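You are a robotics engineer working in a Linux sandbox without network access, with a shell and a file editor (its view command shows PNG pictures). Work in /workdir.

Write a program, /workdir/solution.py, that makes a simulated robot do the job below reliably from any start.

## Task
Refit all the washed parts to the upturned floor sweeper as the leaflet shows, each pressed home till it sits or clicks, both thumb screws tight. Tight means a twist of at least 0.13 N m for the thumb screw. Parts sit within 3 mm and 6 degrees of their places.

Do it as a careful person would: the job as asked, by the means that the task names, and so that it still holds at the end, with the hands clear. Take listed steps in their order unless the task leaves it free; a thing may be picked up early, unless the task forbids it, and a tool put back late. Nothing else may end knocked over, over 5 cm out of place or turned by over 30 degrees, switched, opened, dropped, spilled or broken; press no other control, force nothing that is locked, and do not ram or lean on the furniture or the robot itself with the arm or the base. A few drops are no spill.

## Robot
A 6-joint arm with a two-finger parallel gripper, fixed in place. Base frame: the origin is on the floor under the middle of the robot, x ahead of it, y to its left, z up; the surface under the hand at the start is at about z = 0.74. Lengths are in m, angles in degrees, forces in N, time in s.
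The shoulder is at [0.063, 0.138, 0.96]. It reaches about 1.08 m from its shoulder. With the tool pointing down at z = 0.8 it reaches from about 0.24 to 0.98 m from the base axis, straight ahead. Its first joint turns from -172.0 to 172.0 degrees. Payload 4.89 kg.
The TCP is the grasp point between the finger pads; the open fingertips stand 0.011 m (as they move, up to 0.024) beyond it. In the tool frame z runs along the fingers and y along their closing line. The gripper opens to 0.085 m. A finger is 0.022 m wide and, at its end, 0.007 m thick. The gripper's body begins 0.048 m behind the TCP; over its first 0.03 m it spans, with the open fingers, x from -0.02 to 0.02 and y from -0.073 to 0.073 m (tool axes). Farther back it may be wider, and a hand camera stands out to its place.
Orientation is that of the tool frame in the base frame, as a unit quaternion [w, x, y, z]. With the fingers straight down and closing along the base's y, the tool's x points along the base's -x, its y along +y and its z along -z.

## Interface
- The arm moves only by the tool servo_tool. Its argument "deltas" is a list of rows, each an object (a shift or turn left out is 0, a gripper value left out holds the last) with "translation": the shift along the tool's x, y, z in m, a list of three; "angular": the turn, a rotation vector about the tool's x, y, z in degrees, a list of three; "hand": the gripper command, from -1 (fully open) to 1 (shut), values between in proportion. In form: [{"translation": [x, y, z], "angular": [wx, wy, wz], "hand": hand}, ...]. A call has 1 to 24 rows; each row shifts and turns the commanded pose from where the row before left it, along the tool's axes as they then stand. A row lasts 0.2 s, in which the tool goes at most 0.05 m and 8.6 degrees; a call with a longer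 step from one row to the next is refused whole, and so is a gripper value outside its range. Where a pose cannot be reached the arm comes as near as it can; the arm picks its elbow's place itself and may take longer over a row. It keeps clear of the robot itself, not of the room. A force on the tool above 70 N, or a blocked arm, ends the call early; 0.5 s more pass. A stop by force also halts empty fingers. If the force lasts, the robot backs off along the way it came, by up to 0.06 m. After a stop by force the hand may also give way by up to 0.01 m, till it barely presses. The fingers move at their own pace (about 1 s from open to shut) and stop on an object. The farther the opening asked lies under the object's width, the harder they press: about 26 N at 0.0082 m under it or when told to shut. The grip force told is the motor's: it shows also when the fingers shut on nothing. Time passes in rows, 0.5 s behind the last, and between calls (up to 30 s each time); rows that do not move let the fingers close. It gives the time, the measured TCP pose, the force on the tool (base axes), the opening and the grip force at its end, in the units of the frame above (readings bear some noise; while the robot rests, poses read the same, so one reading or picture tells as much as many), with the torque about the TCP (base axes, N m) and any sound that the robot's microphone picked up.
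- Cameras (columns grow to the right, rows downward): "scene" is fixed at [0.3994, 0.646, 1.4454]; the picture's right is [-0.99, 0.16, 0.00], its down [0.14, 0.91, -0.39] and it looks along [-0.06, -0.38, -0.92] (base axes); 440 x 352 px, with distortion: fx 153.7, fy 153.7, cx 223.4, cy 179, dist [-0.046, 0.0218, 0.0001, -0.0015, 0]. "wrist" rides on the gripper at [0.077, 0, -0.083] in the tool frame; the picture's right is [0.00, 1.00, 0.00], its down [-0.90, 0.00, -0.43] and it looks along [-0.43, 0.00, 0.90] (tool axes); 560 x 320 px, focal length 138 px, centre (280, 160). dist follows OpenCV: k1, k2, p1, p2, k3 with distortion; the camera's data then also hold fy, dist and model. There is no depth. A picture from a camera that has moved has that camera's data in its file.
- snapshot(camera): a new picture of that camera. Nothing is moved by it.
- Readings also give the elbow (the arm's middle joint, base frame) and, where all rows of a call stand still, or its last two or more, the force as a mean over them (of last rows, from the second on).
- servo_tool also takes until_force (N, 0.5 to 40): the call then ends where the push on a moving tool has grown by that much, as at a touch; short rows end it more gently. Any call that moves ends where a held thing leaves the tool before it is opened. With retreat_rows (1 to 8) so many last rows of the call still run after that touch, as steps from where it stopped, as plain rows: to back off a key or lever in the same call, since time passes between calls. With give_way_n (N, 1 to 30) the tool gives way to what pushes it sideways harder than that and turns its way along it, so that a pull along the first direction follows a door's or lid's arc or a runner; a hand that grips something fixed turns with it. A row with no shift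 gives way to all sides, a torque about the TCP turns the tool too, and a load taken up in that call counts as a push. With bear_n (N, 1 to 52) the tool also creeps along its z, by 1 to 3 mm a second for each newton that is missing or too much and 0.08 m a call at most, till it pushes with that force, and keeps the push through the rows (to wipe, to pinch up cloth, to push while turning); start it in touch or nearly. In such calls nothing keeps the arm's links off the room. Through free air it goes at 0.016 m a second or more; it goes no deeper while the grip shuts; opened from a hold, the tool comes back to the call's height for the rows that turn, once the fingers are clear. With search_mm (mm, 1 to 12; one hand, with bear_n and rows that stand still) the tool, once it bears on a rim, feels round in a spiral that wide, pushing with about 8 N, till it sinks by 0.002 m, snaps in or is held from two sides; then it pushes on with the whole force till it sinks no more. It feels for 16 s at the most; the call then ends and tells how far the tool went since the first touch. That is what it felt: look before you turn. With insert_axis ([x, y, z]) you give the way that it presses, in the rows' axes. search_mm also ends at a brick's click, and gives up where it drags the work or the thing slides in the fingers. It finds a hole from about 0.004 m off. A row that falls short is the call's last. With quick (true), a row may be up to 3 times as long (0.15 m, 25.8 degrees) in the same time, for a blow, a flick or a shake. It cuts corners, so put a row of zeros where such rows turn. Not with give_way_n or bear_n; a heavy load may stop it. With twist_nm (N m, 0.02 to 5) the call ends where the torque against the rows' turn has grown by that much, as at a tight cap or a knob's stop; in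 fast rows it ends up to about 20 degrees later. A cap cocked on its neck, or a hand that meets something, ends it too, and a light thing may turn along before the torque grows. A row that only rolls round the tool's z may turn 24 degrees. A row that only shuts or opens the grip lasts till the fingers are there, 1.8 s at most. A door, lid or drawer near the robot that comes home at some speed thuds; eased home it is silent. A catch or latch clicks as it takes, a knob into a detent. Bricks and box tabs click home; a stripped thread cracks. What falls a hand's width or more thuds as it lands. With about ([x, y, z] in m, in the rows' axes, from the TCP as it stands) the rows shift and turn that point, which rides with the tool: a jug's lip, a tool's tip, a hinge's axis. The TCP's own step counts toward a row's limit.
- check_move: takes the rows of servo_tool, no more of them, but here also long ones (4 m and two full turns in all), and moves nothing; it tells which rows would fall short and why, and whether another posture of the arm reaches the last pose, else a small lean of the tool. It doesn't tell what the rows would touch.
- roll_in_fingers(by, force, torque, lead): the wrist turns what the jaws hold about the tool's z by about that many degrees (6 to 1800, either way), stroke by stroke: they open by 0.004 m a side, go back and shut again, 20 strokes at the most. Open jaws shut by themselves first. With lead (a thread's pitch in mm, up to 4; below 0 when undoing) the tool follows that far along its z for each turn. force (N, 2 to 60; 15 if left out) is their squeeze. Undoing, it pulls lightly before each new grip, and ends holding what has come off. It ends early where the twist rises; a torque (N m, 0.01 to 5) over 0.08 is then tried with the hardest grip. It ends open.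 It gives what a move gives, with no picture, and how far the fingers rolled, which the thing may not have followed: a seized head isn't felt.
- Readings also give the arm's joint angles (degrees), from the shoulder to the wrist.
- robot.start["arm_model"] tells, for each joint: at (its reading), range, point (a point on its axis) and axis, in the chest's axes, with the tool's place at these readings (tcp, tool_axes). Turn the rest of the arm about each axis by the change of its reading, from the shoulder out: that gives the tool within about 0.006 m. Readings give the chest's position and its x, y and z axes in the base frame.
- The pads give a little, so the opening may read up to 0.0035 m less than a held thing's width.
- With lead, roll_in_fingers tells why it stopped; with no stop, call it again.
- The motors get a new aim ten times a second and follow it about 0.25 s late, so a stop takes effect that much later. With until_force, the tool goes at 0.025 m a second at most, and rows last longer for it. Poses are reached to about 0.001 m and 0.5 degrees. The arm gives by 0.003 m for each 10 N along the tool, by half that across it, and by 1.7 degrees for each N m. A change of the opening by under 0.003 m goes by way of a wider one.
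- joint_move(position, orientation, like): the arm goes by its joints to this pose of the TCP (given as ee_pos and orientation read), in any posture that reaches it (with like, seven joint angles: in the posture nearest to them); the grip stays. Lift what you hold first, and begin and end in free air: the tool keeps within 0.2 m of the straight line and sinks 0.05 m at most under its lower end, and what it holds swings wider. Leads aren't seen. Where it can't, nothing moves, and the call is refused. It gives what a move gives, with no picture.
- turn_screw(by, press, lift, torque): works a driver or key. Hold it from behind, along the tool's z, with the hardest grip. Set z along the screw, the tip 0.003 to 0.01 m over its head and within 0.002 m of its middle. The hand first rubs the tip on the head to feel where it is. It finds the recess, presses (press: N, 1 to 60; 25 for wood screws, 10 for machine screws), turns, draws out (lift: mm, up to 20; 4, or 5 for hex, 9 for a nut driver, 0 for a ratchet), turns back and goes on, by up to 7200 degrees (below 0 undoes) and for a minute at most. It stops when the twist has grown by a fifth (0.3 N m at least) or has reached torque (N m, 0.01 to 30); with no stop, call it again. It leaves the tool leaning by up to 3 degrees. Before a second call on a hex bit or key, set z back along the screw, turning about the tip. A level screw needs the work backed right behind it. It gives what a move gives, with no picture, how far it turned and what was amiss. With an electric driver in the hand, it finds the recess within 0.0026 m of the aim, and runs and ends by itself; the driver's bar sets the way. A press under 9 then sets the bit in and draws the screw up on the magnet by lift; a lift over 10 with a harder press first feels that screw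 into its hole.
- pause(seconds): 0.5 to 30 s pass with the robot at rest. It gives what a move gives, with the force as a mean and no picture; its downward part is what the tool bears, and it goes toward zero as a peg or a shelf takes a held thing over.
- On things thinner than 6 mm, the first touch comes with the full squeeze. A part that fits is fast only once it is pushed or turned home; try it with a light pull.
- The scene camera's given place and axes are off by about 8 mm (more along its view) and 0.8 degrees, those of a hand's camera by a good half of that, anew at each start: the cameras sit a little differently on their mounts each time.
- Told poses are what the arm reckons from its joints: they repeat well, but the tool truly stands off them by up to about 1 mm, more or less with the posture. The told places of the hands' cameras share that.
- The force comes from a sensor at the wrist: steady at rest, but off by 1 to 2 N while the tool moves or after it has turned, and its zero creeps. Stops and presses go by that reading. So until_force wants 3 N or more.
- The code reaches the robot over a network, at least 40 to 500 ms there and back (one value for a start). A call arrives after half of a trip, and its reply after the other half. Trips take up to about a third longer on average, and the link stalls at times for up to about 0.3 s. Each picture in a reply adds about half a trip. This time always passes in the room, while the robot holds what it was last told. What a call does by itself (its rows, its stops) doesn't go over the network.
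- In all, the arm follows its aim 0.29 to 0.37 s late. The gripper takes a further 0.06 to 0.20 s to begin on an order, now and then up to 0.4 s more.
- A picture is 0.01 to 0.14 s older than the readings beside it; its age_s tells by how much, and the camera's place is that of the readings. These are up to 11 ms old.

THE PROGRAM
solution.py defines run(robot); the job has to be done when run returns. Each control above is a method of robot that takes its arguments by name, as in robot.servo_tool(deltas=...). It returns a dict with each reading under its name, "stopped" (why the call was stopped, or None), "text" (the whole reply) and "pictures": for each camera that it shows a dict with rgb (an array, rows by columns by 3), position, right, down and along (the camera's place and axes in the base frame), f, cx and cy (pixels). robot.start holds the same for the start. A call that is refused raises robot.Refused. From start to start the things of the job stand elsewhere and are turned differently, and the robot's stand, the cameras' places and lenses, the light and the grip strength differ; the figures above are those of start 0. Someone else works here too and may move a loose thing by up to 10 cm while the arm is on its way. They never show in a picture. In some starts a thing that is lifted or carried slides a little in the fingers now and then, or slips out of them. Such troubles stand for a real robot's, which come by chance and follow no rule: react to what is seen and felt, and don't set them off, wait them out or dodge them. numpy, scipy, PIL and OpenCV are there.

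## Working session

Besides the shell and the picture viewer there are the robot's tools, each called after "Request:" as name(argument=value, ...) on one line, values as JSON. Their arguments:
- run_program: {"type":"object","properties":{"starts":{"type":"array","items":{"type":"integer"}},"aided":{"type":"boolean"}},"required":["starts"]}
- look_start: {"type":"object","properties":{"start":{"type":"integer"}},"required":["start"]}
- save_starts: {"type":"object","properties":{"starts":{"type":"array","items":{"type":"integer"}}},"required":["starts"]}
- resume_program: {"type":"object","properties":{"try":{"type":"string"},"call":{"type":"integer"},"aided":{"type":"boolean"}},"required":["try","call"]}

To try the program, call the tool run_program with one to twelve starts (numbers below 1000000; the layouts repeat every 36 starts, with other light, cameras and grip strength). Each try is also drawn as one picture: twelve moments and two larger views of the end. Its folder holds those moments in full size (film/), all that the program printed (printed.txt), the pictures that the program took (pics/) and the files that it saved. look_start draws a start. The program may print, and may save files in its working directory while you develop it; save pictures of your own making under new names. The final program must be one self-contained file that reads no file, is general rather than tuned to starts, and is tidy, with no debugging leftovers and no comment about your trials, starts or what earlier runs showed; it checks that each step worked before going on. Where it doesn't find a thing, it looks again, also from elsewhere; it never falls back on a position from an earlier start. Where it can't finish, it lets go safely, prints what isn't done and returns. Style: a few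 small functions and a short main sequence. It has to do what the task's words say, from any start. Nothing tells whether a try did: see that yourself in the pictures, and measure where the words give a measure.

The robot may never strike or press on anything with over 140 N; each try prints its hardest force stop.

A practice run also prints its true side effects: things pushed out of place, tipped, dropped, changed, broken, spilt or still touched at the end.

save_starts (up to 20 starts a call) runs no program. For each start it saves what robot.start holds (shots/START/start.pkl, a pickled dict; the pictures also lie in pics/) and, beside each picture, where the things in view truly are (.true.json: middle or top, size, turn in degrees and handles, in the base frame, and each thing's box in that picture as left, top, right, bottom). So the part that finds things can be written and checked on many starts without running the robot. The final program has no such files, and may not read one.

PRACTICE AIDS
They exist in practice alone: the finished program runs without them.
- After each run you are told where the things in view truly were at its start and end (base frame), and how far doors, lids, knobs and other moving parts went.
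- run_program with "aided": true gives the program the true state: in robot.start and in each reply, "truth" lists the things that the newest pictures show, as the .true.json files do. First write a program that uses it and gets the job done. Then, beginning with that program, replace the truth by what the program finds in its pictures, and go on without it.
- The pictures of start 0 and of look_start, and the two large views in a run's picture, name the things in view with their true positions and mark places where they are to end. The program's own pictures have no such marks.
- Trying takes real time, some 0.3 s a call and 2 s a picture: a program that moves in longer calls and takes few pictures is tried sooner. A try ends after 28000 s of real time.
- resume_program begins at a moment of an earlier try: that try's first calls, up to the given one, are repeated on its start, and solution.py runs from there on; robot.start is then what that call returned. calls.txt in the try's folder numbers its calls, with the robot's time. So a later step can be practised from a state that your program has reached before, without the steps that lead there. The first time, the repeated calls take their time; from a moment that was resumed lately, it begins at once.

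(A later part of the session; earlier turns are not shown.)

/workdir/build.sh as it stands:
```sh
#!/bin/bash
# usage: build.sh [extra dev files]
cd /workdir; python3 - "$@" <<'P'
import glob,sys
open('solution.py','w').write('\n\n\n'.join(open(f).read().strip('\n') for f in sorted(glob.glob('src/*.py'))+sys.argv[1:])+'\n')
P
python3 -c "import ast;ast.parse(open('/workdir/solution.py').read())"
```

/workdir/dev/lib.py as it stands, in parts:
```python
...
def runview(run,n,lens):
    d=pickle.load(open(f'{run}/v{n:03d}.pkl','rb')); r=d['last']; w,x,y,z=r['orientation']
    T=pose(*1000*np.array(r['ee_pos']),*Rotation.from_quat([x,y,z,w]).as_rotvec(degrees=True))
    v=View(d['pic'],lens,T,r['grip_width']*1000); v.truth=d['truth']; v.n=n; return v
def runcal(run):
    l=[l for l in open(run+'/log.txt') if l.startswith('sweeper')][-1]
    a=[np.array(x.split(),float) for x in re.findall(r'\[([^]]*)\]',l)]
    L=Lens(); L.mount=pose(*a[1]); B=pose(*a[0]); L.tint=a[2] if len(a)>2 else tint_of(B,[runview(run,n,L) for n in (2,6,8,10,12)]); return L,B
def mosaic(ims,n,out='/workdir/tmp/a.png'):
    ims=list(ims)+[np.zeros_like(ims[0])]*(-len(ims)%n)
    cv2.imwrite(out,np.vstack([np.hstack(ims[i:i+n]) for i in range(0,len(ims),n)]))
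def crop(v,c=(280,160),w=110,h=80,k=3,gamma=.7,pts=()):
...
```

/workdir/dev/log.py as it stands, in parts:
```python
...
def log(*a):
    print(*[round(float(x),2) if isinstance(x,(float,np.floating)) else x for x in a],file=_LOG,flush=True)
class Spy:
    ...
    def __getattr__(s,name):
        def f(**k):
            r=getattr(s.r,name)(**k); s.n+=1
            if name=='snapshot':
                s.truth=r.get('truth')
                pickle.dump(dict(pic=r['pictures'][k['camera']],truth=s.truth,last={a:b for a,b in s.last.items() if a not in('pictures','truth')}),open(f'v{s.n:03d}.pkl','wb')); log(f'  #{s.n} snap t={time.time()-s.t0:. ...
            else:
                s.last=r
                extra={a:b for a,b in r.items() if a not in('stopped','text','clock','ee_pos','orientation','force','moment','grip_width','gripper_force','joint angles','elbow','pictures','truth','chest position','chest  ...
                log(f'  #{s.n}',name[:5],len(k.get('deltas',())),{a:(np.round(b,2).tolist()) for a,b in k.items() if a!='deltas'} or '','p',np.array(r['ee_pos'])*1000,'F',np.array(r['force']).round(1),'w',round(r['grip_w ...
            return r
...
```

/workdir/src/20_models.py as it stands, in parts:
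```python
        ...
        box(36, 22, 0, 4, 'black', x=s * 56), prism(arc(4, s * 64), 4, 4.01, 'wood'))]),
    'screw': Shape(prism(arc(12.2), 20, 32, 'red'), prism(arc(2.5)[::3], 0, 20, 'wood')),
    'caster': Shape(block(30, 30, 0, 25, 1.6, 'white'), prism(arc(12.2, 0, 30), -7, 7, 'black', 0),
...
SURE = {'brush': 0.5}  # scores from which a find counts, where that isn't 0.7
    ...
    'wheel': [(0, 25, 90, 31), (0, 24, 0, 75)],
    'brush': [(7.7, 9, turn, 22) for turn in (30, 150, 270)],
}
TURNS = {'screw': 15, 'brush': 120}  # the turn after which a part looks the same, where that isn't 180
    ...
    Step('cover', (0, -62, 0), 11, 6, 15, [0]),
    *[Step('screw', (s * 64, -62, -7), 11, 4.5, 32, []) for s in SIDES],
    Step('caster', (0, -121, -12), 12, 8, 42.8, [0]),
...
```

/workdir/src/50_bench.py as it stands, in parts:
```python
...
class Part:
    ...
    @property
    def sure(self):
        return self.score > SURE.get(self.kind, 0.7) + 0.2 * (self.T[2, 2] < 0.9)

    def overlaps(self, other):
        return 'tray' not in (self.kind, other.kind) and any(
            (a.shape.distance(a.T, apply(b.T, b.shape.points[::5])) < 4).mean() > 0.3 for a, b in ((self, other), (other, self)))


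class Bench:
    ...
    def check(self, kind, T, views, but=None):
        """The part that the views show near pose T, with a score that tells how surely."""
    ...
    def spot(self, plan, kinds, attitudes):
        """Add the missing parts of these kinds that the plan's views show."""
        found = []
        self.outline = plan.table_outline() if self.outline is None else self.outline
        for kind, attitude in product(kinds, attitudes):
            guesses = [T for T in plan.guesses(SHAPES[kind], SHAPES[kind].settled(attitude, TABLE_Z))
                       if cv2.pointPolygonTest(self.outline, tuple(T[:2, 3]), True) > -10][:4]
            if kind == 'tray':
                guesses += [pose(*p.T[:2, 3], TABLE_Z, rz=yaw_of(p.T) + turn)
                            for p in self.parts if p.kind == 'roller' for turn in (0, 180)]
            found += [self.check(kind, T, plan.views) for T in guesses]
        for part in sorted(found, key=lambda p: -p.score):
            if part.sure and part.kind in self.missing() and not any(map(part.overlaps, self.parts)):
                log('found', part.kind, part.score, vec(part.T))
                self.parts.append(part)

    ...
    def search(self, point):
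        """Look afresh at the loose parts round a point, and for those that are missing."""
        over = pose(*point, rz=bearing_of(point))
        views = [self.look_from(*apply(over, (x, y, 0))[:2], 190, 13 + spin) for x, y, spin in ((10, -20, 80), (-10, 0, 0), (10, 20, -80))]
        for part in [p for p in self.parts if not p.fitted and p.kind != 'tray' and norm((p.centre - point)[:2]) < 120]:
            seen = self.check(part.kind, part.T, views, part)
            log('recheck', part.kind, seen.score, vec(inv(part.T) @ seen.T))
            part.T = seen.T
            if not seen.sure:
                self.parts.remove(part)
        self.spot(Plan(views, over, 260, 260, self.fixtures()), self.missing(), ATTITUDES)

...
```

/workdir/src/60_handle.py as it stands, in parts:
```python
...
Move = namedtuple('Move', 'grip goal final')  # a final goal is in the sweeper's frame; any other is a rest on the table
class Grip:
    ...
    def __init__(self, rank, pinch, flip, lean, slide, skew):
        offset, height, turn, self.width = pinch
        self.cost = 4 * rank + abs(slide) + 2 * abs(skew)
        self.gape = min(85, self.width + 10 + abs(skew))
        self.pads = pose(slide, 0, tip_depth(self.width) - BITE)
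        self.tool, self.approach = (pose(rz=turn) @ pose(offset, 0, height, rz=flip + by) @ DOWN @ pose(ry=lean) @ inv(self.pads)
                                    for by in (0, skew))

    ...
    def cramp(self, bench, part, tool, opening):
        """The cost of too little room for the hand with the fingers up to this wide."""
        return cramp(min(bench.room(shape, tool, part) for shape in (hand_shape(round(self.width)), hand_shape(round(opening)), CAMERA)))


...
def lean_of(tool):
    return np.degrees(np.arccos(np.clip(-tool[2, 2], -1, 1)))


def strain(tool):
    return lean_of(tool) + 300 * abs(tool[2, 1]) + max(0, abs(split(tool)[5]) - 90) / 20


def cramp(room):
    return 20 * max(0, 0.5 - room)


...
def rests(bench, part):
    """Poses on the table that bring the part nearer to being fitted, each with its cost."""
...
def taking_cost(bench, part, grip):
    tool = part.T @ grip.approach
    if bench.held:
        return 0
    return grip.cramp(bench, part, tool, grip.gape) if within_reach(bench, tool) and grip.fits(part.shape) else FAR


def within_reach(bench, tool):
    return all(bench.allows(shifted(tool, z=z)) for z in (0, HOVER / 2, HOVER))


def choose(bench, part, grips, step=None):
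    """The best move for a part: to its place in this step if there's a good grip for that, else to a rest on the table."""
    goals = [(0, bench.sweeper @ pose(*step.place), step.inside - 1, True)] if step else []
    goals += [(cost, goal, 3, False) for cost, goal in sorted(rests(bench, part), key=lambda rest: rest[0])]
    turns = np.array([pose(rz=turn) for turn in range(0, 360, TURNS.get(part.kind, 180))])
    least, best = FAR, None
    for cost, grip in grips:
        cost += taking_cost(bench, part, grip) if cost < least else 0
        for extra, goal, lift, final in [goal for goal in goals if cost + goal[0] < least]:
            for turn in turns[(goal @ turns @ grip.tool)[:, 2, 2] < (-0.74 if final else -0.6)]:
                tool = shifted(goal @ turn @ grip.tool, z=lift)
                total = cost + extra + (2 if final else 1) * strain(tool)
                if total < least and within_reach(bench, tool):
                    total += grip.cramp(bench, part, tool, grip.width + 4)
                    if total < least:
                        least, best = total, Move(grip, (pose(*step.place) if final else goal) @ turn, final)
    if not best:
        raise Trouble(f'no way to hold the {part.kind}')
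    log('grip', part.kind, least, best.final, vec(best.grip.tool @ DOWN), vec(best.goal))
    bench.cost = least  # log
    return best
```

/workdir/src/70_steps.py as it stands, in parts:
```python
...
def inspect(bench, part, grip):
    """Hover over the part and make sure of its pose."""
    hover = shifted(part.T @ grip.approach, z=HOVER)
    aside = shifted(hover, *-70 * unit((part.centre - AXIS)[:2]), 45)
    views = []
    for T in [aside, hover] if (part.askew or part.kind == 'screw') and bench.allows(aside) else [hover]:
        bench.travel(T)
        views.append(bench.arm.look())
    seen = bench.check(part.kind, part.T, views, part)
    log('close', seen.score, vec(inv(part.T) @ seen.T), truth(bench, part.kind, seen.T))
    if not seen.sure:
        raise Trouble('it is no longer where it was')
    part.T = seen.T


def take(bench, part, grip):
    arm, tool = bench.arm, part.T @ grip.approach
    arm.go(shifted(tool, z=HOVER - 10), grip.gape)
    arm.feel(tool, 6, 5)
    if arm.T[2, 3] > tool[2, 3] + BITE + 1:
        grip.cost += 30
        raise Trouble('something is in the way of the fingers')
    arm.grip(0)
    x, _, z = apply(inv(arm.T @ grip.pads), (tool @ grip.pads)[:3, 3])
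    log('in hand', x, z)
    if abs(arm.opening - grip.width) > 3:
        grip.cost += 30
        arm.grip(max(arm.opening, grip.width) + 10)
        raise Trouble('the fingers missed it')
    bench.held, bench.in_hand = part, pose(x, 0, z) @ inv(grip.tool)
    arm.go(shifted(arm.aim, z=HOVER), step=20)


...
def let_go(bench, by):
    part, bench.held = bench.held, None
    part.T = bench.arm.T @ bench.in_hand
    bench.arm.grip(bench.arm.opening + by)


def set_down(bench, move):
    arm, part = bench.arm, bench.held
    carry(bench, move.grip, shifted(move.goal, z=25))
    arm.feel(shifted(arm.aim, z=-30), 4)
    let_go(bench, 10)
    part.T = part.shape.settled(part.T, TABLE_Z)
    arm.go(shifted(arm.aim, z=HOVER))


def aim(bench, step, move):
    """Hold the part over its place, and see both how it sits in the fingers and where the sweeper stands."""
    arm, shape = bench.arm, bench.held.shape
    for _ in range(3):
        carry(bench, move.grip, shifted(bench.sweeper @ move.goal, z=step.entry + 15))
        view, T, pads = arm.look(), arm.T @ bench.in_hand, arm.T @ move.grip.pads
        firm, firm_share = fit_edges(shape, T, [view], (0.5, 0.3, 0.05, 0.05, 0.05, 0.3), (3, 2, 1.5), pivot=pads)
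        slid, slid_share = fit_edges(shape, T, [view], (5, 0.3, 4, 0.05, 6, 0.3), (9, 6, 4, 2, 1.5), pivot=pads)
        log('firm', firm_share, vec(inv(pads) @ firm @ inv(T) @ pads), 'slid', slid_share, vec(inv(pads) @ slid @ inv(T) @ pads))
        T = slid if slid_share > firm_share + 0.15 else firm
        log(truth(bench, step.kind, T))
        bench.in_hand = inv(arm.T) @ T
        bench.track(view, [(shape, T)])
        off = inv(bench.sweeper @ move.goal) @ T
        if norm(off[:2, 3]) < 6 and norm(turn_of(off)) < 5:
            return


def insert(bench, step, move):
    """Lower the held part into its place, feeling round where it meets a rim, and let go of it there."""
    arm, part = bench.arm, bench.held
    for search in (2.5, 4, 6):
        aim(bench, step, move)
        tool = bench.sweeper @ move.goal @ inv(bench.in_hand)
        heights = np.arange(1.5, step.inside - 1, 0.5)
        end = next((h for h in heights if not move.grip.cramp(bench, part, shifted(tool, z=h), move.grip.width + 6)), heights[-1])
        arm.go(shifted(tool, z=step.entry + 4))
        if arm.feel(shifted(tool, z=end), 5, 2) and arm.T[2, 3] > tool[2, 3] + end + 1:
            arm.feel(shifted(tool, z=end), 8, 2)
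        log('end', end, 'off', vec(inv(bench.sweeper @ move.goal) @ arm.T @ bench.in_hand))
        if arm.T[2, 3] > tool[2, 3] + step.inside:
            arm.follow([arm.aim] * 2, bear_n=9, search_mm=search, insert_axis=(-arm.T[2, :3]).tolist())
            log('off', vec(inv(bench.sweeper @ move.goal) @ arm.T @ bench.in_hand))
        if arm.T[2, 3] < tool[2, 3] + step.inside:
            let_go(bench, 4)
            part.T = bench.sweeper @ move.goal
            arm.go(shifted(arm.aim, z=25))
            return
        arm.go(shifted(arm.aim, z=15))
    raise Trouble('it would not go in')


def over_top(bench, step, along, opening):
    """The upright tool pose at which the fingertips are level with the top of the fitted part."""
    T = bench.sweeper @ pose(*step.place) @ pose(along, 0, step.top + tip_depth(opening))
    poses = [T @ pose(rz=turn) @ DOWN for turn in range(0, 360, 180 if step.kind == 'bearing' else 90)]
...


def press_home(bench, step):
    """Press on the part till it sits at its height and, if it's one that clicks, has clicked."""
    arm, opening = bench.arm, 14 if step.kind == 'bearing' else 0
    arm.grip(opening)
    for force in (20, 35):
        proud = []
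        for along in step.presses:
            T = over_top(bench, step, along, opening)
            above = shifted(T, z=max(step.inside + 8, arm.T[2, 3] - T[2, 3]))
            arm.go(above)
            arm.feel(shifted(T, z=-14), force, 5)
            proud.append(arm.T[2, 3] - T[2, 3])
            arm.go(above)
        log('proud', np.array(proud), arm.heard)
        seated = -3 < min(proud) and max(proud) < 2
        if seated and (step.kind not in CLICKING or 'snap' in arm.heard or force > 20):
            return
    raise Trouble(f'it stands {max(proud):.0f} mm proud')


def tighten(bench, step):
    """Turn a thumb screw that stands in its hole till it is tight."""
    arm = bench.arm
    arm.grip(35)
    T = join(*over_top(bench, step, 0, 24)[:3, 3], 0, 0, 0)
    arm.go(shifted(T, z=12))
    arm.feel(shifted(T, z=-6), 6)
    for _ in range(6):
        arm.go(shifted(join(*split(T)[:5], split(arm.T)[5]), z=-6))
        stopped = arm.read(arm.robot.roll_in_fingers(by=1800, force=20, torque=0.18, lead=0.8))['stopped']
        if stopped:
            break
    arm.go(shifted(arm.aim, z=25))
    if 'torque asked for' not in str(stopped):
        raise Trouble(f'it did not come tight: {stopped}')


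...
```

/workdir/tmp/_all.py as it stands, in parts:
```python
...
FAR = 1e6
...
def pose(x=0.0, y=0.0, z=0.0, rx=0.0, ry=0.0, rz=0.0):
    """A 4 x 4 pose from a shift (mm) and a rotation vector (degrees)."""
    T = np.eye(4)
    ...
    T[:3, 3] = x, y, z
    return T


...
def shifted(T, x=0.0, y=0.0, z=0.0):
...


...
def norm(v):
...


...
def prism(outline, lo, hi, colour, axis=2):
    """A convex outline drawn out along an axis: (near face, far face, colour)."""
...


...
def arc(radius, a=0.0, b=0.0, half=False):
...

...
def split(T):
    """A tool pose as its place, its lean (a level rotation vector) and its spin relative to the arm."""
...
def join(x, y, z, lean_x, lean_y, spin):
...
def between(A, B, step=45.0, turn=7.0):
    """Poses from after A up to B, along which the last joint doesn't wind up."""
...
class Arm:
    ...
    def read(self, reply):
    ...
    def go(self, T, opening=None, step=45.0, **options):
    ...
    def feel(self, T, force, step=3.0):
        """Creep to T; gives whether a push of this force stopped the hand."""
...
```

```bash
cd /workdir && ./lg runs/013_start8 | sed -n '/^missing/,$p' | grep -vE "^ #|^in hand|^$" | cut -c1-150 | grep -vE "^(close|TRUE|grip)"; ./lg runs/013_start8 | grep -B7 -A3 TROUBLE | cut -c1-170
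```

```text
missing []
===== bearing [418.1 788.29 740. -0. 0. 80.48]
firm 0.44 [0. 0.1 0. -0. -0. 0.02] slid 0.44 [-0.63 0.12 1.16 -0. -1.41 0.02]
track 0.53 [0.24 -0.71 0. -0. 0. -0.07]
end 1.5 off [-0.21 -0.43 1.8 -0.29 0.13 0.08]
proud [-0.43] 
===== bearing [203.31 902.22 740. 0. 0. -4.07]
firm 0.53 [-0.13 0.06 -0. -0. -0. -0.] slid 0.53 [-0.36 0.05 0.26 -0. -0.04 -0.01]
track 0.89 [-0.34 0.65 -0. -0. -0. 0.01]
end 1.5 off [0.51 -0.09 1.69 0.01 0.22 0.07]
proud [-0.33] 
===== roller [111.39 911.02 754.54 -1.11 2.57 46.88]
TROUBLE stopped in row 8: the held thing left the tool; the commanded pose is now the measured one
recheck roller -0.06 [-4.05 4.33 -0.49 -7.47 0.06 -5.58]
recheck filter 0.65 [-3.16 -2.57 -0. -0. 0. 5.91]
found roller 1.25 [136.14 891.15 756.66 0.52 -1.18 47.76]
===== roller [136.14 891.15 756.66 0.52 -1.18 47.76]
firm 0.31 [-0.23 0.1 0. 0. -0. 0.09] slid 0.33 [-0.52 -0.17 1.43 0. -5.12 -0.06]
track 0.88 [0.23 -0.23 0.01 -0. 0. 0.06]
end 7.5 off [-0.06 0.37 7.26 -0.14 0.06 -0.31]
proud [-0.2] 
===== guard [597.39 201.62 740. 0. -0. -42.33]
firm 0.13 [0.12 0.05 -0. 0. 0. 0.09] slid 0.12 [0.3 0.08 1.15 0. 0.79 0.1]
track 0.79 [-0.15 0.18 -0. -0. 0. 0.01]
end 2.5 off [0.01 -0.03 2.59 -0.04 0.11 0.08]
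proud [0.1 0.1] snap
===== wiper [601.83 305.86 740. -0. -0. -52.6]
firm 0.59 [-0.14 0.14 -0. -0. -0. 0.1] slid 0.59 [-0.17 0.13 0.13 -0. -0.46 0.09]
track 0.66 [-0.2 -0.1 0.01 -0. 0. -0.03]
end 1.5 off [-0.57 -0.3 1.19 -0.33 0.23 0.21]
proud [-0.1] snap
===== cup [651.91 358.36 740. -0. 0. -36.23]
firm 0.44 [0.09 0.24 -0. -0. 0. 0.1] slid 0.37 [-0.16 0.15 -0.92 -0. 0.74 0.05]
track 0.57 [0.15 0.36 0. -0. 0. 0.1]
end 10.5 off [0.06 -0.37 10.19 -0.2 -0.09 -0.]
proud [-0.] snap
===== battery [342.6 763.57 740. -0. 0. 173.81]
firm 0.67 [0.34 0.53 0. 0. -0. 0.07] slid 0.62 [0.05 0.51 0.52 0. -0.59 0.08]
track 0.59 [0.05 -0.35 -0. -0. 0. -0.1]
end 2.5 off [-0.36 0.19 2.07 -0.07 -0.15 0.23]
proud [-0.32] 
===== filter [727.17 119.45 740. -0. 0. 175.25]
firm 0.75 [-0.13 -0.11 -0. 0. -0. -0.05] slid 0.83 [0.16 -0.11 -0.45 0. -1.13 -0.06]
track 0.42 [-0.13 0.12 -0.01 -0. 0. 0.02]
end 1.5 off [0.19 -0.7 37.9 0.16 -0.19 -0.08]
off [-2.21 -0.14 0. -0.48 0.07 -0.69]
proud [-0.09] 
found filter 0.89 [171.72 797.2 740. -0. 0. -73.43]
===== filter [171.72 797.2 740. -0. 0. -73.43]
firm 0.81 [-0.38 0.14 -0. -0. -0. -0.01] slid 0.85 [-0.14 0.14 -0.36 -0. -1.33 0.02]
track 0.43 [0.6 1.03 -0.01 -0. -0. -0.54]
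end 1.5 off [0.08 0.22 1.52 0.12 -0.04 0.06]
proud [0.02] 
===== lid [770.34 272.62 740. 0. -0. -41.21]
firm 0.45 [0.07 0.29 0. -0. -0. 0.18] slid 0.63 [2.95 0.31 0.79 -0. 0.17 0.16]
track 0.5 [-0.23 -0.49 0. -0. -0. 0.03]
end 1.5 off [-0.31 0.28 1.22 0.16 0.11 -0.08]
proud [-0.18] snap
===== cover [270. 715.86 740. -0. -0. 143.31]
firm 0.1 [-0.02 0.04 -0. -0. 0. 0.02] slid 0.1 [3.19 0.14 3.43 0. -0.31 0.03]
track 0.55 [0.65 0.02 -0. -0. 0. -0.27]
end 1.5 off [0.55 -0.52 0.79 -0.25 0.02 -0.09]
proud [-0.1] 
===== screw [283.92 642.43 751.95 -105.92 43.39 110.68]
firm 0.04 [-0.03 0. -0. -0. 0. 0.] slid 0.11 [1.87 0. 1.07 -0. 0.91 0.]
track 0.43 [0.02 0.54 0. 0. 0. 0.28]
end 3.0 off [0.27 -0.23 4.95 -0.07 -0.29 -0.2]
off [0.38 5.75 1.46 -0.4 -0.63 1.93]
===== screw [141.91 722.77 742.58 -0. -0. -127.71]
firm 0.35 [-0.05 -0. -0. -0. -0. 0.] slid 0.37 [-0.57 0.01 -0.09 -0. -0.67 -0.]
track 0.37 [-0.68 -1.04 0. -0. 0. -0.27]
end 1.5 off [0.22 -0.07 8.2 -0.22 -0.12 0.07]
off [-1.39 0.02 0.21 0.16 0.45 0.07]
===== caster [409.8 970.98 740. 0. -0. -46.37]
firm 0.25 [-0.13 -0.01 -0. 0. 0. -0.] slid 0.56 [-2.45 0.01 1.06 0. -2.51 0.]
track 0.3 [-0.78 -1.54 0. -0. -0. 0.26]
end 5.5 off [0.02 -0.11 12.23 0.36 0.1 -0.08]
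off [-0.5 3.05 4.96 1.17 0.03 0.42]
TROUBLE stopped in row 5: the held thing left the tool; the commanded pose is now the measured one
recheck caster 0.57 [0.07 1.32 0.61 0.3 -0.28 0.79]
close 1.14 [-0.88 -3.94 1.15 -0.01 -0.36 0.28] TRUE [-0.3 2.1 1.3] yaw -2.2 tilt 60 foot -68
 #75 servo 2 p [112.8 906.4 820.4] F [6.4 2.9 4.1] w 44.9 g 0.1 
 #76 servo 11 {until_force: 6} p [112.7 906.4 774.7] F [-0.6 0.3 0.] w 44.9 g 0.0 
 #77 servo 2 p [112.7 906.4 774.9] F [-0.1 -0.3 0.4] w 33.6 g 26.0 
in hand 0.78 0.07
 #78 servo 4 p [112.9 906.5 829.9] F [-0.4 0.6 -1.3] w 33.6 g 25.4 
 #79 servo 24 p [165.1 855.8 867.] F [-1.2 0.1 -1.5] w 0.0 g 21.4 STOP8: the held thing left the tool 
TROUBLE stopped in row 8: the held thing left the tool; the commanded pose is now the measured one
 #80 servo 3 p [162.6 858.4 923.1] F [-0.7 0.4 -1.4] w 0.0 g 21.3 
 #81 servo 23 p [185.1 866.1 930.5] F [4.7 2.5 2.6] w 84.7 g 0.1 
 #82 snap t=139
--
end 5.5 off [0.02 -0.11 12.23 0.36 0.1 -0.08]
 #327 servo 2 {bear_n: 9, search_mm: 2.5, insert_axis: [0.47, -0.0, 0.88]} p [389.8 426.9 827.9] F [0.5 0.1 0.8] w 30.0 g 26.2 STOP2: it sank and bears again, or is held 
off [-0.5 3.05 4.96 1.17 0.03 0.42]
 #328 servo 2 p [389.8 426.8 827.9] F [0.2 0.1 0.6] w 34.1 g 0.0 
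 #329 servo 2 p [389.7 426.9 852.7] F [-0.5 -0.7 -1.4] w 34.1 g 0.0 
 #330 servo 2 p [389.7 426.8 852.9] F [-0.4 -0.2 -1.2] w 13.9 g 25.6 
 #331 servo 6 p [395.6 432.2 861.8] F [-0.5 0.6 -0.5] w 0.0 g 20.9 STOP5: the held thing left the tool 
TROUBLE stopped in row 5: the held thing left the tool; the commanded pose is now the measured one
 #332 servo 3 p [395.1 431.9 916.9] F [-0.4 0.4 -1.9] w 0.0 g 20.7 
 #333 servo 18 p [421.1 432. 929.8] F [2.8 1.8 0.9] w 85.2 g 0.1 
 #334 snap t=830
```

```bash
cd /workdir && cat > tmp/q.py <<'E'
from dev.lib import *
ims=[]
for run,kinds in (('runs/013_start18',None),('runs/013_start8',None)):
    L,B=runcal(run); lines=open(run+'/log.txt').read().split('\n'); n=0
    for i,l in enumerate(lines):
        m=re.match(r'\s*#(\d+) snap',l)
        if m: n=int(m[1])
        if l.startswith('firm'): ims.append(crop(runview(run,n,L),c=(280,170),w=95,h=60,k=2,gamma=.6))
mosaic(ims[1:17],4)
E
./py tmp/q.py; ./lg runs/013_start8 | sed -n '/= screw/,/= caster/p' | grep -v snap | cut -c1-190
```

```text
===== screw [283.92 642.43 751.95 -105.92 43.39 110.68]
grip screw 151.28 True [-16.64 2.19 37.17 -2.62 -39.94 -7.19] [-64. -62. -7. 0. 0. 105.]
 #262 servo 24 p [311.1 554.3 863.8] F [6.2 2. 5.] w 84.7 g 0.1 
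 #263 servo 15 p [233.5 597.8 868.3] F [7.6 4. 7.3] w 84.7 g 0.0 
 #265 servo 6 p [254.8 665.2 824.] F [6.9 4.8 7.1] w 84.7 g 0.0 
close 1.08 [-0.02 -0.17 -1.03 -0.32 0.04 0.] TRUE [0.2 1.6 17.3] yaw -2.3 tilt 91 foot -67
 #267 servo 2 p [255.7 664.1 813.6] F [7.3 4.2 7.6] w 34.1 g 0.0 
 #268 servo 10 {until_force: 6} p [255.7 664.2 769.2] F [-0.2 0.6 -0.3] w 34.1 g 0.1 
 #269 servo 2 p [255.7 664.2 769.2] F [-0.1 0.1 -0.8] w 23.5 g 26.3 
in hand -0.7 -0.1
 #270 servo 4 p [255.6 664. 824.1] F [-0.4 1.1 -1.] w 23.5 g 25.9 
 #271 servo 24 p [376.4 523.8 877.] F [-0.1 -1.9 -3.3] w 23.5 g 26.1 
 #272 servo 5 p [387.7 510.4 857.6] F [0.1 -2.5 -4.] w 23.5 g 25.9 
firm 0.04 [-0.03 0. -0. -0. 0. 0.] slid 0.11 [1.87 0. 1.07 -0. 0.91 0.]
TRUE [0.6 0.6 17.] yaw 19.0 tilt 3 foot 20
track 0.43 [0.02 0.54 0. 0. 0. 0.28]
 #274 servo 2 p [387.6 510.4 847.] F [-0.1 -1.8 -3.4] w 23.5 g 25.8 
 #275 servo 8 {until_force: 5} p [388.5 510.8 836.8] F [0.5 -1.3 0.6] w 23.5 g 25.5 STOP8 
 #276 servo 3 {until_force: 8} p [388.4 510.3 836.3] F [0.1 -0.9 4.] w 23.5 g 25.2 
end 3.0 off [0.27 -0.23 4.95 -0.07 -0.29 -0.2]
 #277 servo 2 {bear_n: 9, search_mm: 2.5, insert_axis: [0.65, 0.0, 0.76]} p [383.5 512.9 832.7] F [-1.6 -7.2 8.5] w 23.5 g 25.6 {the tool went since the first touch: [-0.0044, 0.0031, -0.000
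off [0.38 5.75 1.46 -0.4 -0.63 1.93]
 #278 servo 2 p [383.2 513.1 832.9] F [-1.6 1.6 -0.2] w 27.1 g 0.0 
 #279 servo 2 p [383.8 515.5 853.4] F [-0.9 0.7 -1.] w 27.6 g 0.1 
 #280 servo 2 p [383.8 515.4 853.2] F [-0.7 -0.1 -0.5] w 35.5 g 0.0 
 #281 servo 9 p [398.9 524.8 863.1] F [-2.1 0.7 -1.5] w 35.5 g 0.2 
 #282 servo 8 {until_force: 6} p [398.9 525. 844.9] F [0.6 0.2 0.2] w 35.5 g 0.0 
 #283 servo 2 p [399.2 524.6 844.4] F [0.5 0.1 0.3] w 35.5 g 0.1 
 #284 roll_ 0 {by: 1800, force: 20, torque: 0.18, lead: 0.8} p [396.6 523.5 843.9] F [-8.3 -4.1 -5.7] w 35.3 g 0.1 {fingers rolled: 1050.0, strokes: 7}
 #285 servo 2 p [398.5 523.9 844.3] F [-8.4 -4.5 -6.8] w 35.3 g 0.1 
 #286 roll_ 0 {by: 1800, force: 20, torque: 0.18, lead: 0.8} p [396.4 523.9 843.5] F [-9.5 -3.7 -5.5] w 35.3 g 0.1 {fingers rolled: 900.0, strokes: 6}
 #287 servo 2 p [399.3 523.8 844.3] F [-10.1 -4.7 -6.2] w 35.3 g 0.0 
 #288 roll_ 0 {by: 1800, force: 20, torque: 0.18, lead: 0.8} p [396.1 523.5 843.9] F [2.7 0.5 0.4] w 35.3 g 0.0 the twist at the wrist rose to the torque asked for {fingers rolled: 226.0, st
 #289 servo 2 p [396.3 523.5 869.2] F [2.4 1. -0.2] w 35.3 g 0.0 
===== screw [141.91 722.77 742.58 -0. -0. -127.71]
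grip screw 0.03 True [0. -0. 45.47 0. -0. 172.5] [64. -62. -7. 0. 0. -75.]
 #290 servo 10 p [132.8 652.3 888.2] F [1. 0.1 -0.1] w 85.2 g 0.1 
 #292 servo 6 p [141.9 721.6 843.] F [0.2 0. 1.] w 85.2 g 0.2 
close 1.39 [-0.44 1.05 -1.45 1.03 -0.42 1.36] TRUE [1.1 -0.2 18.9] yaw -36.6 tilt 0 foot -58
 #294 servo 2 p [142.7 722.6 831.7] F [0.6 0.3 0.7] w 34.3 g 0.1 
 #295 servo 11 {until_force: 6} p [141.6 722.8 786.4] F [0.3 1.3 -0.1] w 34.3 g 0.1 
 #296 servo 2 p [141.6 722.8 786.4] F [0.2 1.1 -0.4] w 23.5 g 26.0 
in hand -0.9 -0.17
 #297 servo 4 p [141.7 722.8 841.3] F [-0.5 0.7 -1.7] w 23.5 g 25.8 
 #298 servo 22 p [487.9 431.8 866.5] F [0.8 0.6 -0.4] w 23.5 g 25.9 
firm 0.35 [-0.05 -0. -0. -0. -0. 0.] slid 0.37 [-0.57 0.01 -0.09 -0. -0.67 -0.]
TRUE [1.5 0.3 18.8] yaw -36.7 tilt 2 foot 22
track 0.37 [-0.68 -1.04 0. -0. 0. -0.27]
 #300 servo 2 p [486.7 432.1 855.5] F [0.7 0.4 -0.5] w 23.5 g 25.4 
 #301 servo 8 {until_force: 5} p [486.6 431.9 848.3] F [0.3 -0.2 0.8] w 23.5 g 26.0 STOP6 
 #302 servo 5 {until_force: 8} p [487.3 432.6 848.3] F [-0.4 -0.9 0.2] w 23.5 g 26.1 STOP4 
end 1.5 off [0.22 -0.07 8.2 -0.22 -0.12 0.07]
 #303 servo 2 {bear_n: 9, search_mm: 2.5, insert_axis: [-0.0, -0.0, 1.0]} p [487.7 433.7 840.3] F [0.6 0.2 0.2] w 23.5 g 26.0 STOP2: it sank and bears again, or is held from two sides {the t
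off [-1.39 0.02 0.21 0.16 0.45 0.07]
 #304 servo 2 p [487.7 433.7 840.3] F [-0.2 -0.1 -0.2] w 27.6 g 0.1 
 #305 servo 2 p [487.8 433.8 864.9] F [0. -0.5 -0.7] w 27.6 g 0.1 
 #306 servo 2 p [487.8 433.8 864.9] F [0. -0.3 -0.8] w 35.5 g 0.0 
 #307 servo 4 p [487.7 434. 862.7] F [-1.3 -0.2 -1.1] w 35.5 g 0.1 
 #308 servo 7 {until_force: 6} p [488.1 433.9 844.3] F [-0.6 0.4 -0.2] w 35.5 g 0.1 
 #309 servo 2 p [488.1 433.9 844.3] F [-0.6 0.7 -0.3] w 35.5 g 0.0 
 #310 roll_ 0 {by: 1800, force: 20, torque: 0.18, lead: 0.8} p [487. 433.3 842.6] F [-9.3 -4.8 -5.7] w 35.3 g 0.0 {fingers rolled: 1050.0, strokes: 7}
 #311 servo 2 p [487.8 434.2 844.7] F [-10.6 -4.3 -6.7] w 35.3 g 0.1 
 #312 roll_ 0 {by: 1800, force: 20, torque: 0.18, lead: 0.8} p [487.2 433.5 843.1] F [-9.1 -4.5 -5.7] w 35.3 g 0.1 {fingers rolled: 900.0, strokes: 6}
 #313 servo 2 p [487.4 433.6 845.] F [-9.2 -4.7 -6.6] w 35.3 g 0.0 
 #314 roll_ 0 {by: 1800, force: 20, torque: 0.18, lead: 0.8} p [487.4 433.9 845.1] F [1.5 1.2 1.2] w 35.3 g 0.1 the twist at the wrist rose to the torque asked for {fingers rolled: 226.0, st
 #315 servo 2 p [487.3 433.7 870.2] F [1.8 1.1 0.8] w 35.3 g 0.1 
===== caster [409.8 970.98 740. 0. -0. -46.37]
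```

View /workdir/tmp/a.png

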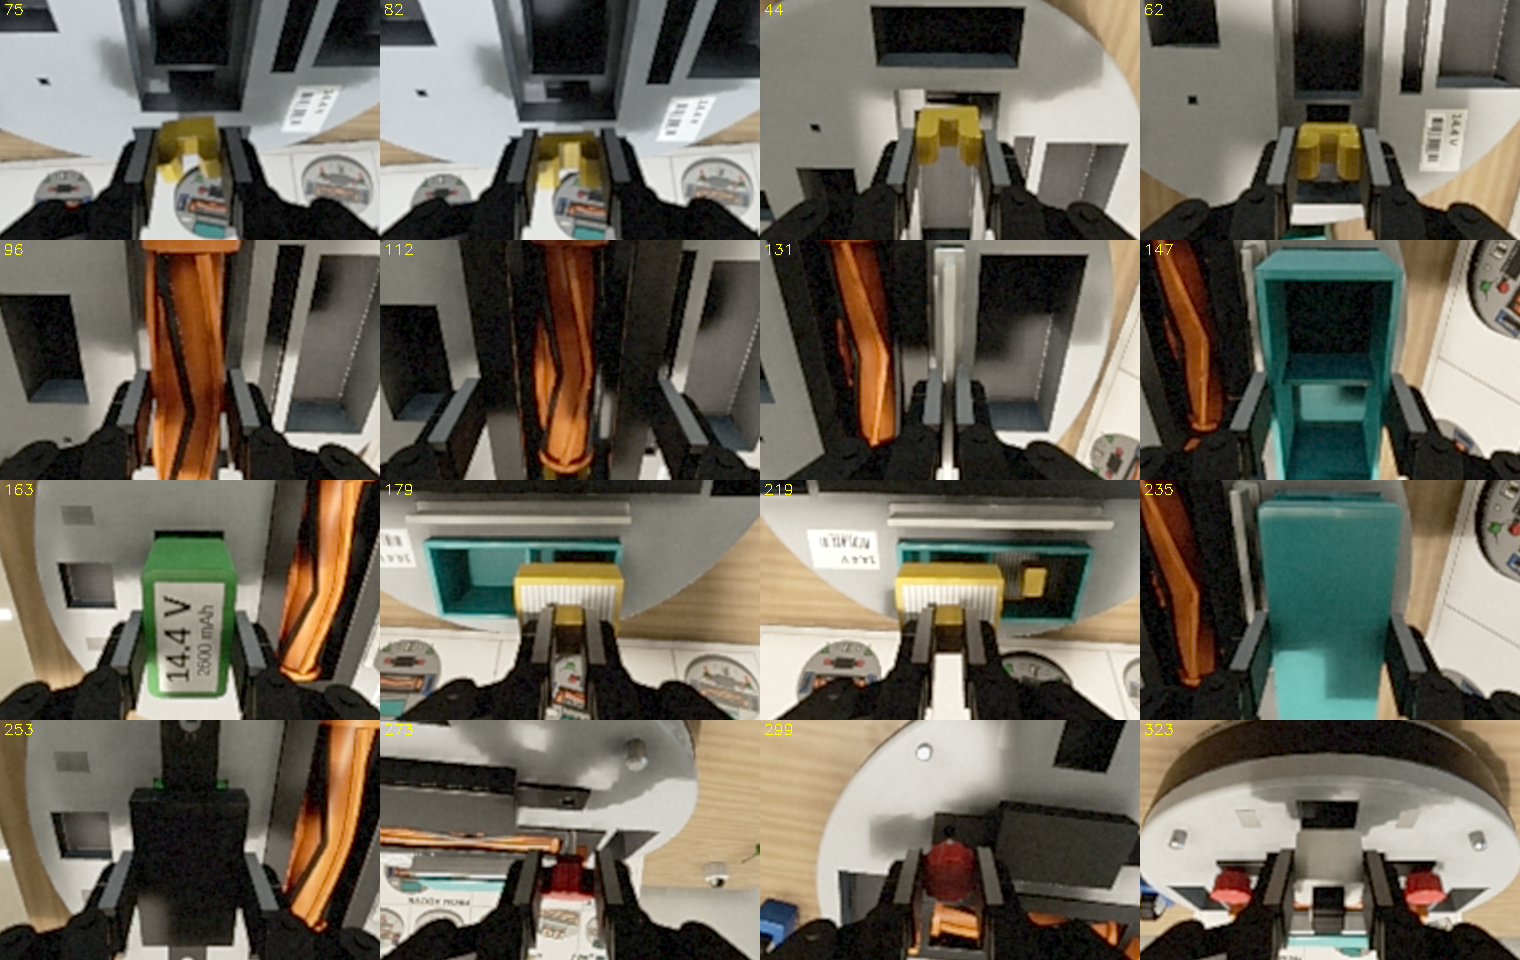

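```bash
cd /workdir && ./py - <<'E'
from dev.sub import *
sub('20_models.py',"prism(arc(12.2), 20, 32, 'red')","prism(arc(11.9), 20, 32, 'red')")
sub('20_models.py',"(7.7, 9, turn, 22)","(7.7, 9, turn, 23.5)")
sub('20_models.py',"11, 4.5, 32","11, 5.3, 32")
sub('60_handle.py',"""        self.cost = 4 * rank + abs(slide) + 2 * abs(skew)
""","""        self.rank, self.skew, self.cost = rank, skew, abs(slide) + 2 * abs(skew)
""")
between('60_handle.py','def choose(','    if not best:','''def ending_cost(part, grip, tool, final):
    """The cost of letting go at this tool pose. Only a screw goes into its place at a slant; the way to a rest wants a deep hold."""
    if not final:
        return strain(tool) + 2 * norm((grip.tool @ grip.pads)[:3, 3] - part.shape.middle)
    return FAR if grip.skew or lean_of(tool) > (42 if part.kind == 'screw' else 12) else 2 * strain(tool) + 10 * grip.rank


def choose(bench, part, grips, step=None):
    """The best move for a part: to its place in this step if there's a good grip for that, else to a rest on the table."""
    goals = [(0, bench.sweeper @ pose(*step.place), step.inside - 1, True)] if step else []
    goals += [(cost, goal, 3, False) for cost, goal in sorted(rests(bench, part), key=lambda rest: rest[0])]
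    turns = np.array([pose(rz=turn) for turn in range(0, 360, TURNS.get(part.kind, 180))])
    least, best = FAR, None
    for cost, grip in grips:
        cost += taking_cost(bench, part, grip) if cost < least else 0
        for extra, goal, lift, final in [goal for goal in goals if cost + goal[0] < least]:
            for turn in turns[(goal @ turns @ grip.tool)[:, 2, 2] < -0.6]:
                tool = shifted(goal @ turn @ grip.tool, z=lift)
                total = cost + extra + ending_cost(part, grip, tool, final)
                if total < least and within_reach(bench, tool):
                    total += grip.cramp(bench, part, tool, grip.width + 4 if final else grip.gape)
                    if total < least:
                        least, best = total, Move(grip, (pose(*step.place) if final else goal) @ turn, final)
''')
sub('70_steps.py',"    if abs(arm.opening - grip.width) > 3:","    if not -3 < arm.opening - grip.width < 1.2 + abs(grip.skew) / 2:")
sub('70_steps.py',"""        arm.grip(max(arm.opening, grip.width) + 10)""","""        arm.grip(grip.gape)""")
sub('70_steps.py',"""    let_go(bench, 10)
    part.T = part.shape""","""    let_go(bench, move.grip.gape - arm.opening)
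    part.T = part.shape""")
sub('70_steps.py',"""            arm.go(shifted(arm.aim, z=25))
            return""","""            arm.go(shifted(arm.aim, z=45))
            return""")
sub('70_steps.py',"""        firm, firm_share =""","""        note(bench, 'aim', kind=step.kind, T=T, pads=pads, sweeper=bench.sweeper)  # log
        firm, firm_share =""")
sub('70_steps.py',"""    seen = bench.check(part.kind, part.T, views, part)
""","""    note(bench, 'close', kind=part.kind, T=part.T)  # log
    seen = bench.check(part.kind, part.T, views, part)
""")
sub('70_steps.py',"    if not seen.sure:","    if seen.doubt > 0.1:")
sub('50_bench.py',"            if not seen.sure:","            if seen.doubt > 0.2:")
sub('50_bench.py',"part.sure and","part.doubt < 0 and")
between('50_bench.py',"    def sure(self)","    def overlaps",'''    def doubt(self):
        return SURE.get(self.kind, 0.7) + 0.2 * (self.T[2, 2] < 0.9) - self.score

''')
sub('70_steps.py',"""            above = shifted(T, z=max(step.inside + 8, arm.T[2, 3] - T[2, 3]))
""","""            above = shifted(T, z=step.inside + 8)
""")
between('70_steps.py',"    T = join(*over_top","    arm.go(shifted(arm.aim, z=25))\n    if 'torque","""    head = over_top(bench, step, 0, 24)[:3, 3]
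    arm.go(join(*head + (0, 0, 12), 0, 0, split(arm.T)[5]))
    for _ in range(6):
        arm.feel(join(*head - (0, 0, 6), 0, 0, split(arm.T)[5]), 6)
        stopped = arm.read(arm.robot.roll_in_fingers(by=1800, force=20, torque=0.18, lead=0.8))['stopped']
        if stopped:
            break
""")
sub('dev/log.py',"            r=getattr(s.r,name)(**k); s.n+=1\n","""            if QUICK and name=='roll_in_fingers': k['by']=300
            r=getattr(s.r,name)(**k); s.n+=1
            if QUICK and name=='roll_in_fingers': r['stopped']='torque asked for'
""")
E
cat >> dev/log.py <<'E'
def note(b,tag,**k): pickle.dump(k,open(f'{tag}{b.arm.robot.n:03d}.pkl','wb'))
QUICK=True
E
bash build.sh dev/log.py
```

```text
(no output)
```

Request:
run_program(starts=[18,20], aided=true)

```text
start 18: the program ran to its end; ended at 495 s after 225 calls; force stops 0; side effects: none; picture: runs/014_start18/film.png
truly, at the start (base frame, m): floor sweeper body middle [0.424, 0.455, 0.776], turned 45.0 degrees; roller bearing middle [0.201, 0.831, 0.754], turned -20.0 degrees; roller bearing middle [0.251, 0.925, 0.754], turned -22.0 degrees; brush roller middle [0.149, 0.618, 0.762], turned -50.0 degrees; battery pack middle [0.307, 0.84, 0.758], turned 111.0 degrees; battery cover middle [0.216, 0.662, 0.747], turned -44.0 degrees; pleated filter middle [0.714, 0.384, 0.757], turned -50.0 degrees; pleated filter middle [0.096, 0.78, 0.757], turned -169.0 degrees; wheel unit middle [0.803, 0.466, 0.769], turned 165.0 degrees; corner brush middle [0.447, 0.912, 0.751], turned 161.0 degrees; thumb screw middle [-0.018, 0.716, 0.756], turned 68.0 degrees; wheel unit middle [0.657, 0.424, 0.769], turned -45.0 degrees; corner brush middle [0.812, 0.364, 0.751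], turned -131.0 degrees; thumb screw middle [0.315, 0.649, 0.756], turned 20.0 degrees; roller guard middle [0.581, 0.197, 0.753], turned 148.0 degrees; wiper strip middle [0.788, 0.127, 0.753], turned 150.0 degrees
truly, at the end (base frame, m): floor sweeper body middle [0.424, 0.455, 0.776], turned 45.0 degrees; roller bearing middle [0.357, 0.411, 0.786], turned 45.0 degrees; roller bearing middle [0.469, 0.523, 0.786], turned 45.0 degrees; brush roller middle [0.415, 0.467, 0.796], turned -136.0 degrees; battery pack middle [0.307, 0.84, 0.758], turned 111.0 degrees; battery cover middle [0.216, 0.662, 0.747], turned -44.0 degrees; pleated filter middle [0.714, 0.384, 0.757], turned -50.0 degrees; pleated filter middle [0.096, 0.78, 0.757], turned -169.0 degrees; wheel unit middle [0.803, 0.466, 0.769], turned 165.0 degrees; corner brush middle [0.447, 0.912, 0.751], turned 161.0 degrees; thumb screw middle [-0.018, 0.716, 0.756], turned 68.0 degrees; wheel unit middle [0.657, 0.424, 0.769], turned -45.0 degrees; corner brush middle [0.812, 0.364, 0.751], turned -131.0 degrees; thumb screw middle [0.315, 0.649, 0.756], turned 20.0 degrees; roller guard middle [0.581, 0.197, 0.753], turned 148.0 degrees; wiper strip middle [0.788, 0.127, 0.753], turned 150.0 degrees
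roller: it stands 7 mm proud
roller: something is in the way of the fingers
roller: something is in the way of the fingers
roller: something is in the way of the fingers
roller: something is in the way of the fingers
roller: something is in the way of the fingers
roller: something is in the way of the fingers
roller: something is in the way of the fingers
roller: something is in the way of the fingers
roller: something is in the way of the fingers
Stopped: the roller could not be fitted. Not fitted: roller, guard, wiper, cup, battery, filter, filter, lid, cover, screw, screw, caster, wheel, wheel, brush, brush

start 20: the program ran to its end; ended at 857 s after 375 calls; force stops 0; side effects: none; picture: runs/014_start20/film.png
truly, at the start (base frame, m): floor sweeper body middle [0.368, 0.475, 0.776], turned -41.0 degrees; roller bearing middle [0.346, 0.961, 0.754], turned -171.0 degrees; roller bearing middle [0.215, 0.839, 0.754], turned 173.0 degrees; brush roller middle [0.13, 0.976, 0.757], turned 74.0 degrees; battery pack middle [0.298, 0.717, 0.758], turned -43.0 degrees; battery cover middle [0.154, 0.678, 0.747], turned -48.0 degrees; pleated filter middle [0.587, 0.345, 0.757], turned -101.0 degrees; pleated filter middle [0.048, 0.796, 0.757], turned -49.0 degrees; wheel unit middle [0.8, 0.248, 0.769], turned 46.0 degrees; corner brush middle [0.156, 0.806, 0.751], turned -44.0 degrees; thumb screw middle [-0.02, 0.776, 0.756], turned 16.0 degrees; wheel unit middle [0.582, 0.08, 0.769], turned 160.0 degrees; corner brush middle [0.676, 0.409, 0.751], turned 78.0 degrees; thumb screw middle [0.089, 0.507, 0.756], turned -64.0 degrees; roller guard middle [0.478, 0.186, 0.753], turned -48.0 degrees; wiper strip middle [0.533,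 0.266, 0.753], turned -37.0 degrees
truly, at the end (base frame, m): floor sweeper body middle [0.366, 0.475, 0.776], turned -41.0 degrees; brush roller middle [0.377, 0.487, 0.79], turned -42.0 degrees; battery cover middle [0.324, 0.428, 0.809], turned 139.0 degrees; wheel unit middle [0.465, 0.409, 0.804], turned 139.0 degrees; corner brush middle [0.366, 0.338, 0.813], turned 79.0 degrees; thumb screw middle [0.373, 0.386, 0.813], turned 152.0 degrees; wheel unit middle [0.288, 0.565, 0.804], turned 139.0 degrees; corner brush middle [0.231, 0.458, 0.813], turned -161.0 degrees; thumb screw middle [0.277, 0.471, 0.813], turned 34.0 degrees; roller guard middle [0.377, 0.487, 0.807], turned -41.0 degrees; wiper strip middle [0.408, 0.522, 0.807], turned -42.0 degrees; front caster middle [0.286, 0.384, 0.811], turned 138.0 degrees; dust cup middle [0.434, 0.551, 0.792], turned -41.0 degrees; dust cup lid middle [0.434, 0.551, 0.817], turned -42.0 degrees; roller holder middle [0.08, 0.618, 0.753], turned -45.0 degrees; leaflet middle [0.558, 0.738, 0.873], turned -52.0 degrees
All parts are fitted and both screws are tight.
```

```bash
cd /workdir && ./lg runs/014_start18 | sed -n '/= roller/,$p' | head -52 | grep -vE "^ #[0-9]+ (servo [0-9]+ p)" | cut -c1-170; ./lg runs/014_start20 | grep -E "^(missing|=====|end|off|proud)" | cut -c1-70 | tr '\n' ' ' | sed -E 's/===== ([a-z]*) \[[^]]*\]/\n\1/g'
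```

```text
===== roller [149.19 618.79 761.09 2.04 -0.95 130.25]
grip roller 77.01 True [-0. 0. 19.16 0. -0. 0.] [0. 16. -12. 0. 0. 0.]
 #80 snap t=134
 #82 snap t=135
close 1.33 [-1.18 -0.96 0.91 0. 4.07 -0.56] TRUE [0.7 1.6 0.1] yaw 0.3 tilt 0 foot -57
 #84 servo 11 {until_force: 6} p [150.4 619.6 782.6] F [0.5 0.4 2.7] w 44.8 g 0.2 
in hand 0.62 2.31
 #88 snap t=143
firm 0.09 [-0.01 -0.11 -0. 0. -0. -0.08] slid 0.19 [-2.01 -0.21 -2.07 0. -1.69 -0.16]
TRUE [1. -0.3 0.9] yaw 0.2 tilt 3 foot 12
track 0.73 [0.41 -0.16 0. 0. 0. -0.01]
 #90 servo 14 {until_force: 5} p [413.4 468.3 819.5] F [-0.6 0. -0.7] w 33.9 g 21.8 
end 7.5 off [-0.08 -0.12 7.84 -0.1 0.04 0.09]
 #95 servo 8 {until_force: 20} p [413.2 468.2 837.9] F [0.5 -0.3 1.4] w 0.0 g 17.8 STOP6 
proud [7.02] 
 #98 servo 8 {until_force: 35} p [413. 468.3 837.8] F [-0.1 0.1 4.3] w 0.0 g 12.0 STOP7 
proud [6.92] 
TROUBLE it stands 7 mm proud
 #102 snap t=155
 #104 snap t=157
 #106 snap t=158
recheck roller 1.2 [1.41 -1.95 7.54 -0.02 -4.83 -0.71]
===== roller [415.41 467.51 797.73 1.86 -4.59 44.17]
grip roller 60.12 True [6. 0. 19.16 0. -0. 0.] [0. 16. -12. 0. 0. 0.]
 #108 snap t=162
 #110 snap t=163
close 1.25 [-0.1 -1.52 -16.18 0.06 -1.74 0.59] TRUE [-0.2 1.5 14.5] yaw -0.8 tilt 7 foot -31
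 #112 servo 10 {until_force: 6} p [420.4 470.1 825.5] F [0.2 0.6 1.1] w 44.0 g 0.0 STOP7 
TROUBLE something is in the way of the fingers
missing [] 
bearing end 1.5 off [0.07 0.26 1.72 0.01 0. 0.07] proud [-0.41]  
bearing 
bearing end 1.5 off [0.1 -0.15 1.45 0.06 0.15 0.12] proud [-0.29]  
roller 
roller end 7.5 off [0.09 -0.29 7.07 -0.36 -0.01 -0.04] proud [-0.24]  
guard end 2.5 off [0.12 0.48 2.54 0.01 -0. -0.03] proud [0.05 0.05] snap 
wiper end 1.5 off [0.34 -0.13 1.67 -0.17 -0.19 -0.13] proud [-0.03] snap 
cup end 10.0 off [-0.55 -0.44 10.94 0.01 0.31 -0.11] proud [-0.02] popsnap 
battery end 1.5 off [0.3 -0.5 1.56 0.18 -0.17 -0.01] proud [-0.14]  
filter end 1.5 off [-0.23 -0.18 2.49 -0.17 0.2 -0.06] proud [0.2]  
filter end 1.5 off [-0.02 0.35 1.11 -0. 0.26 -0.05] proud [0.11]  
lid end 1.5 off [0.7 0.2 1.51 0.11 0.04 0.14] proud [-0.08] snap 
cover end 1.5 off [0.34 0.78 1.8 0.01 -0.37 0.07] proud [0.]  
screw end 1.5 off [-0.09 0.57 2.84 -0.16 0.04 0.19] 
screw end 1.5 off [0.06 -0.07 1.25 -0.12 -0.11 -0.17] 
caster end 1.5 off [-0.29 -0.06 11.98 -0.04 -0.1 0.] off [-0.25 2.12 -0.02 0.26 0.02 0.11] proud [-0.31] snap 
wheel end 18.0 off [-0.58 -0.19 17.51 0.14 0.31 -0.01] proud [0.21] snap 
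wheel end 15.0 off [0.12 0.64 14.89 -0.05 0.16 0.04] proud [-0.] popsnap 
brush end 1.5 off [-0.15 0.79 2.37 -0.1 -0.06 -0.1] proud [-0.01] snap 
brush end 1.5 off [-0.62 -0.28 1.46 -0.1 -0.06 -0.02] proud [-0.13] snap 
```

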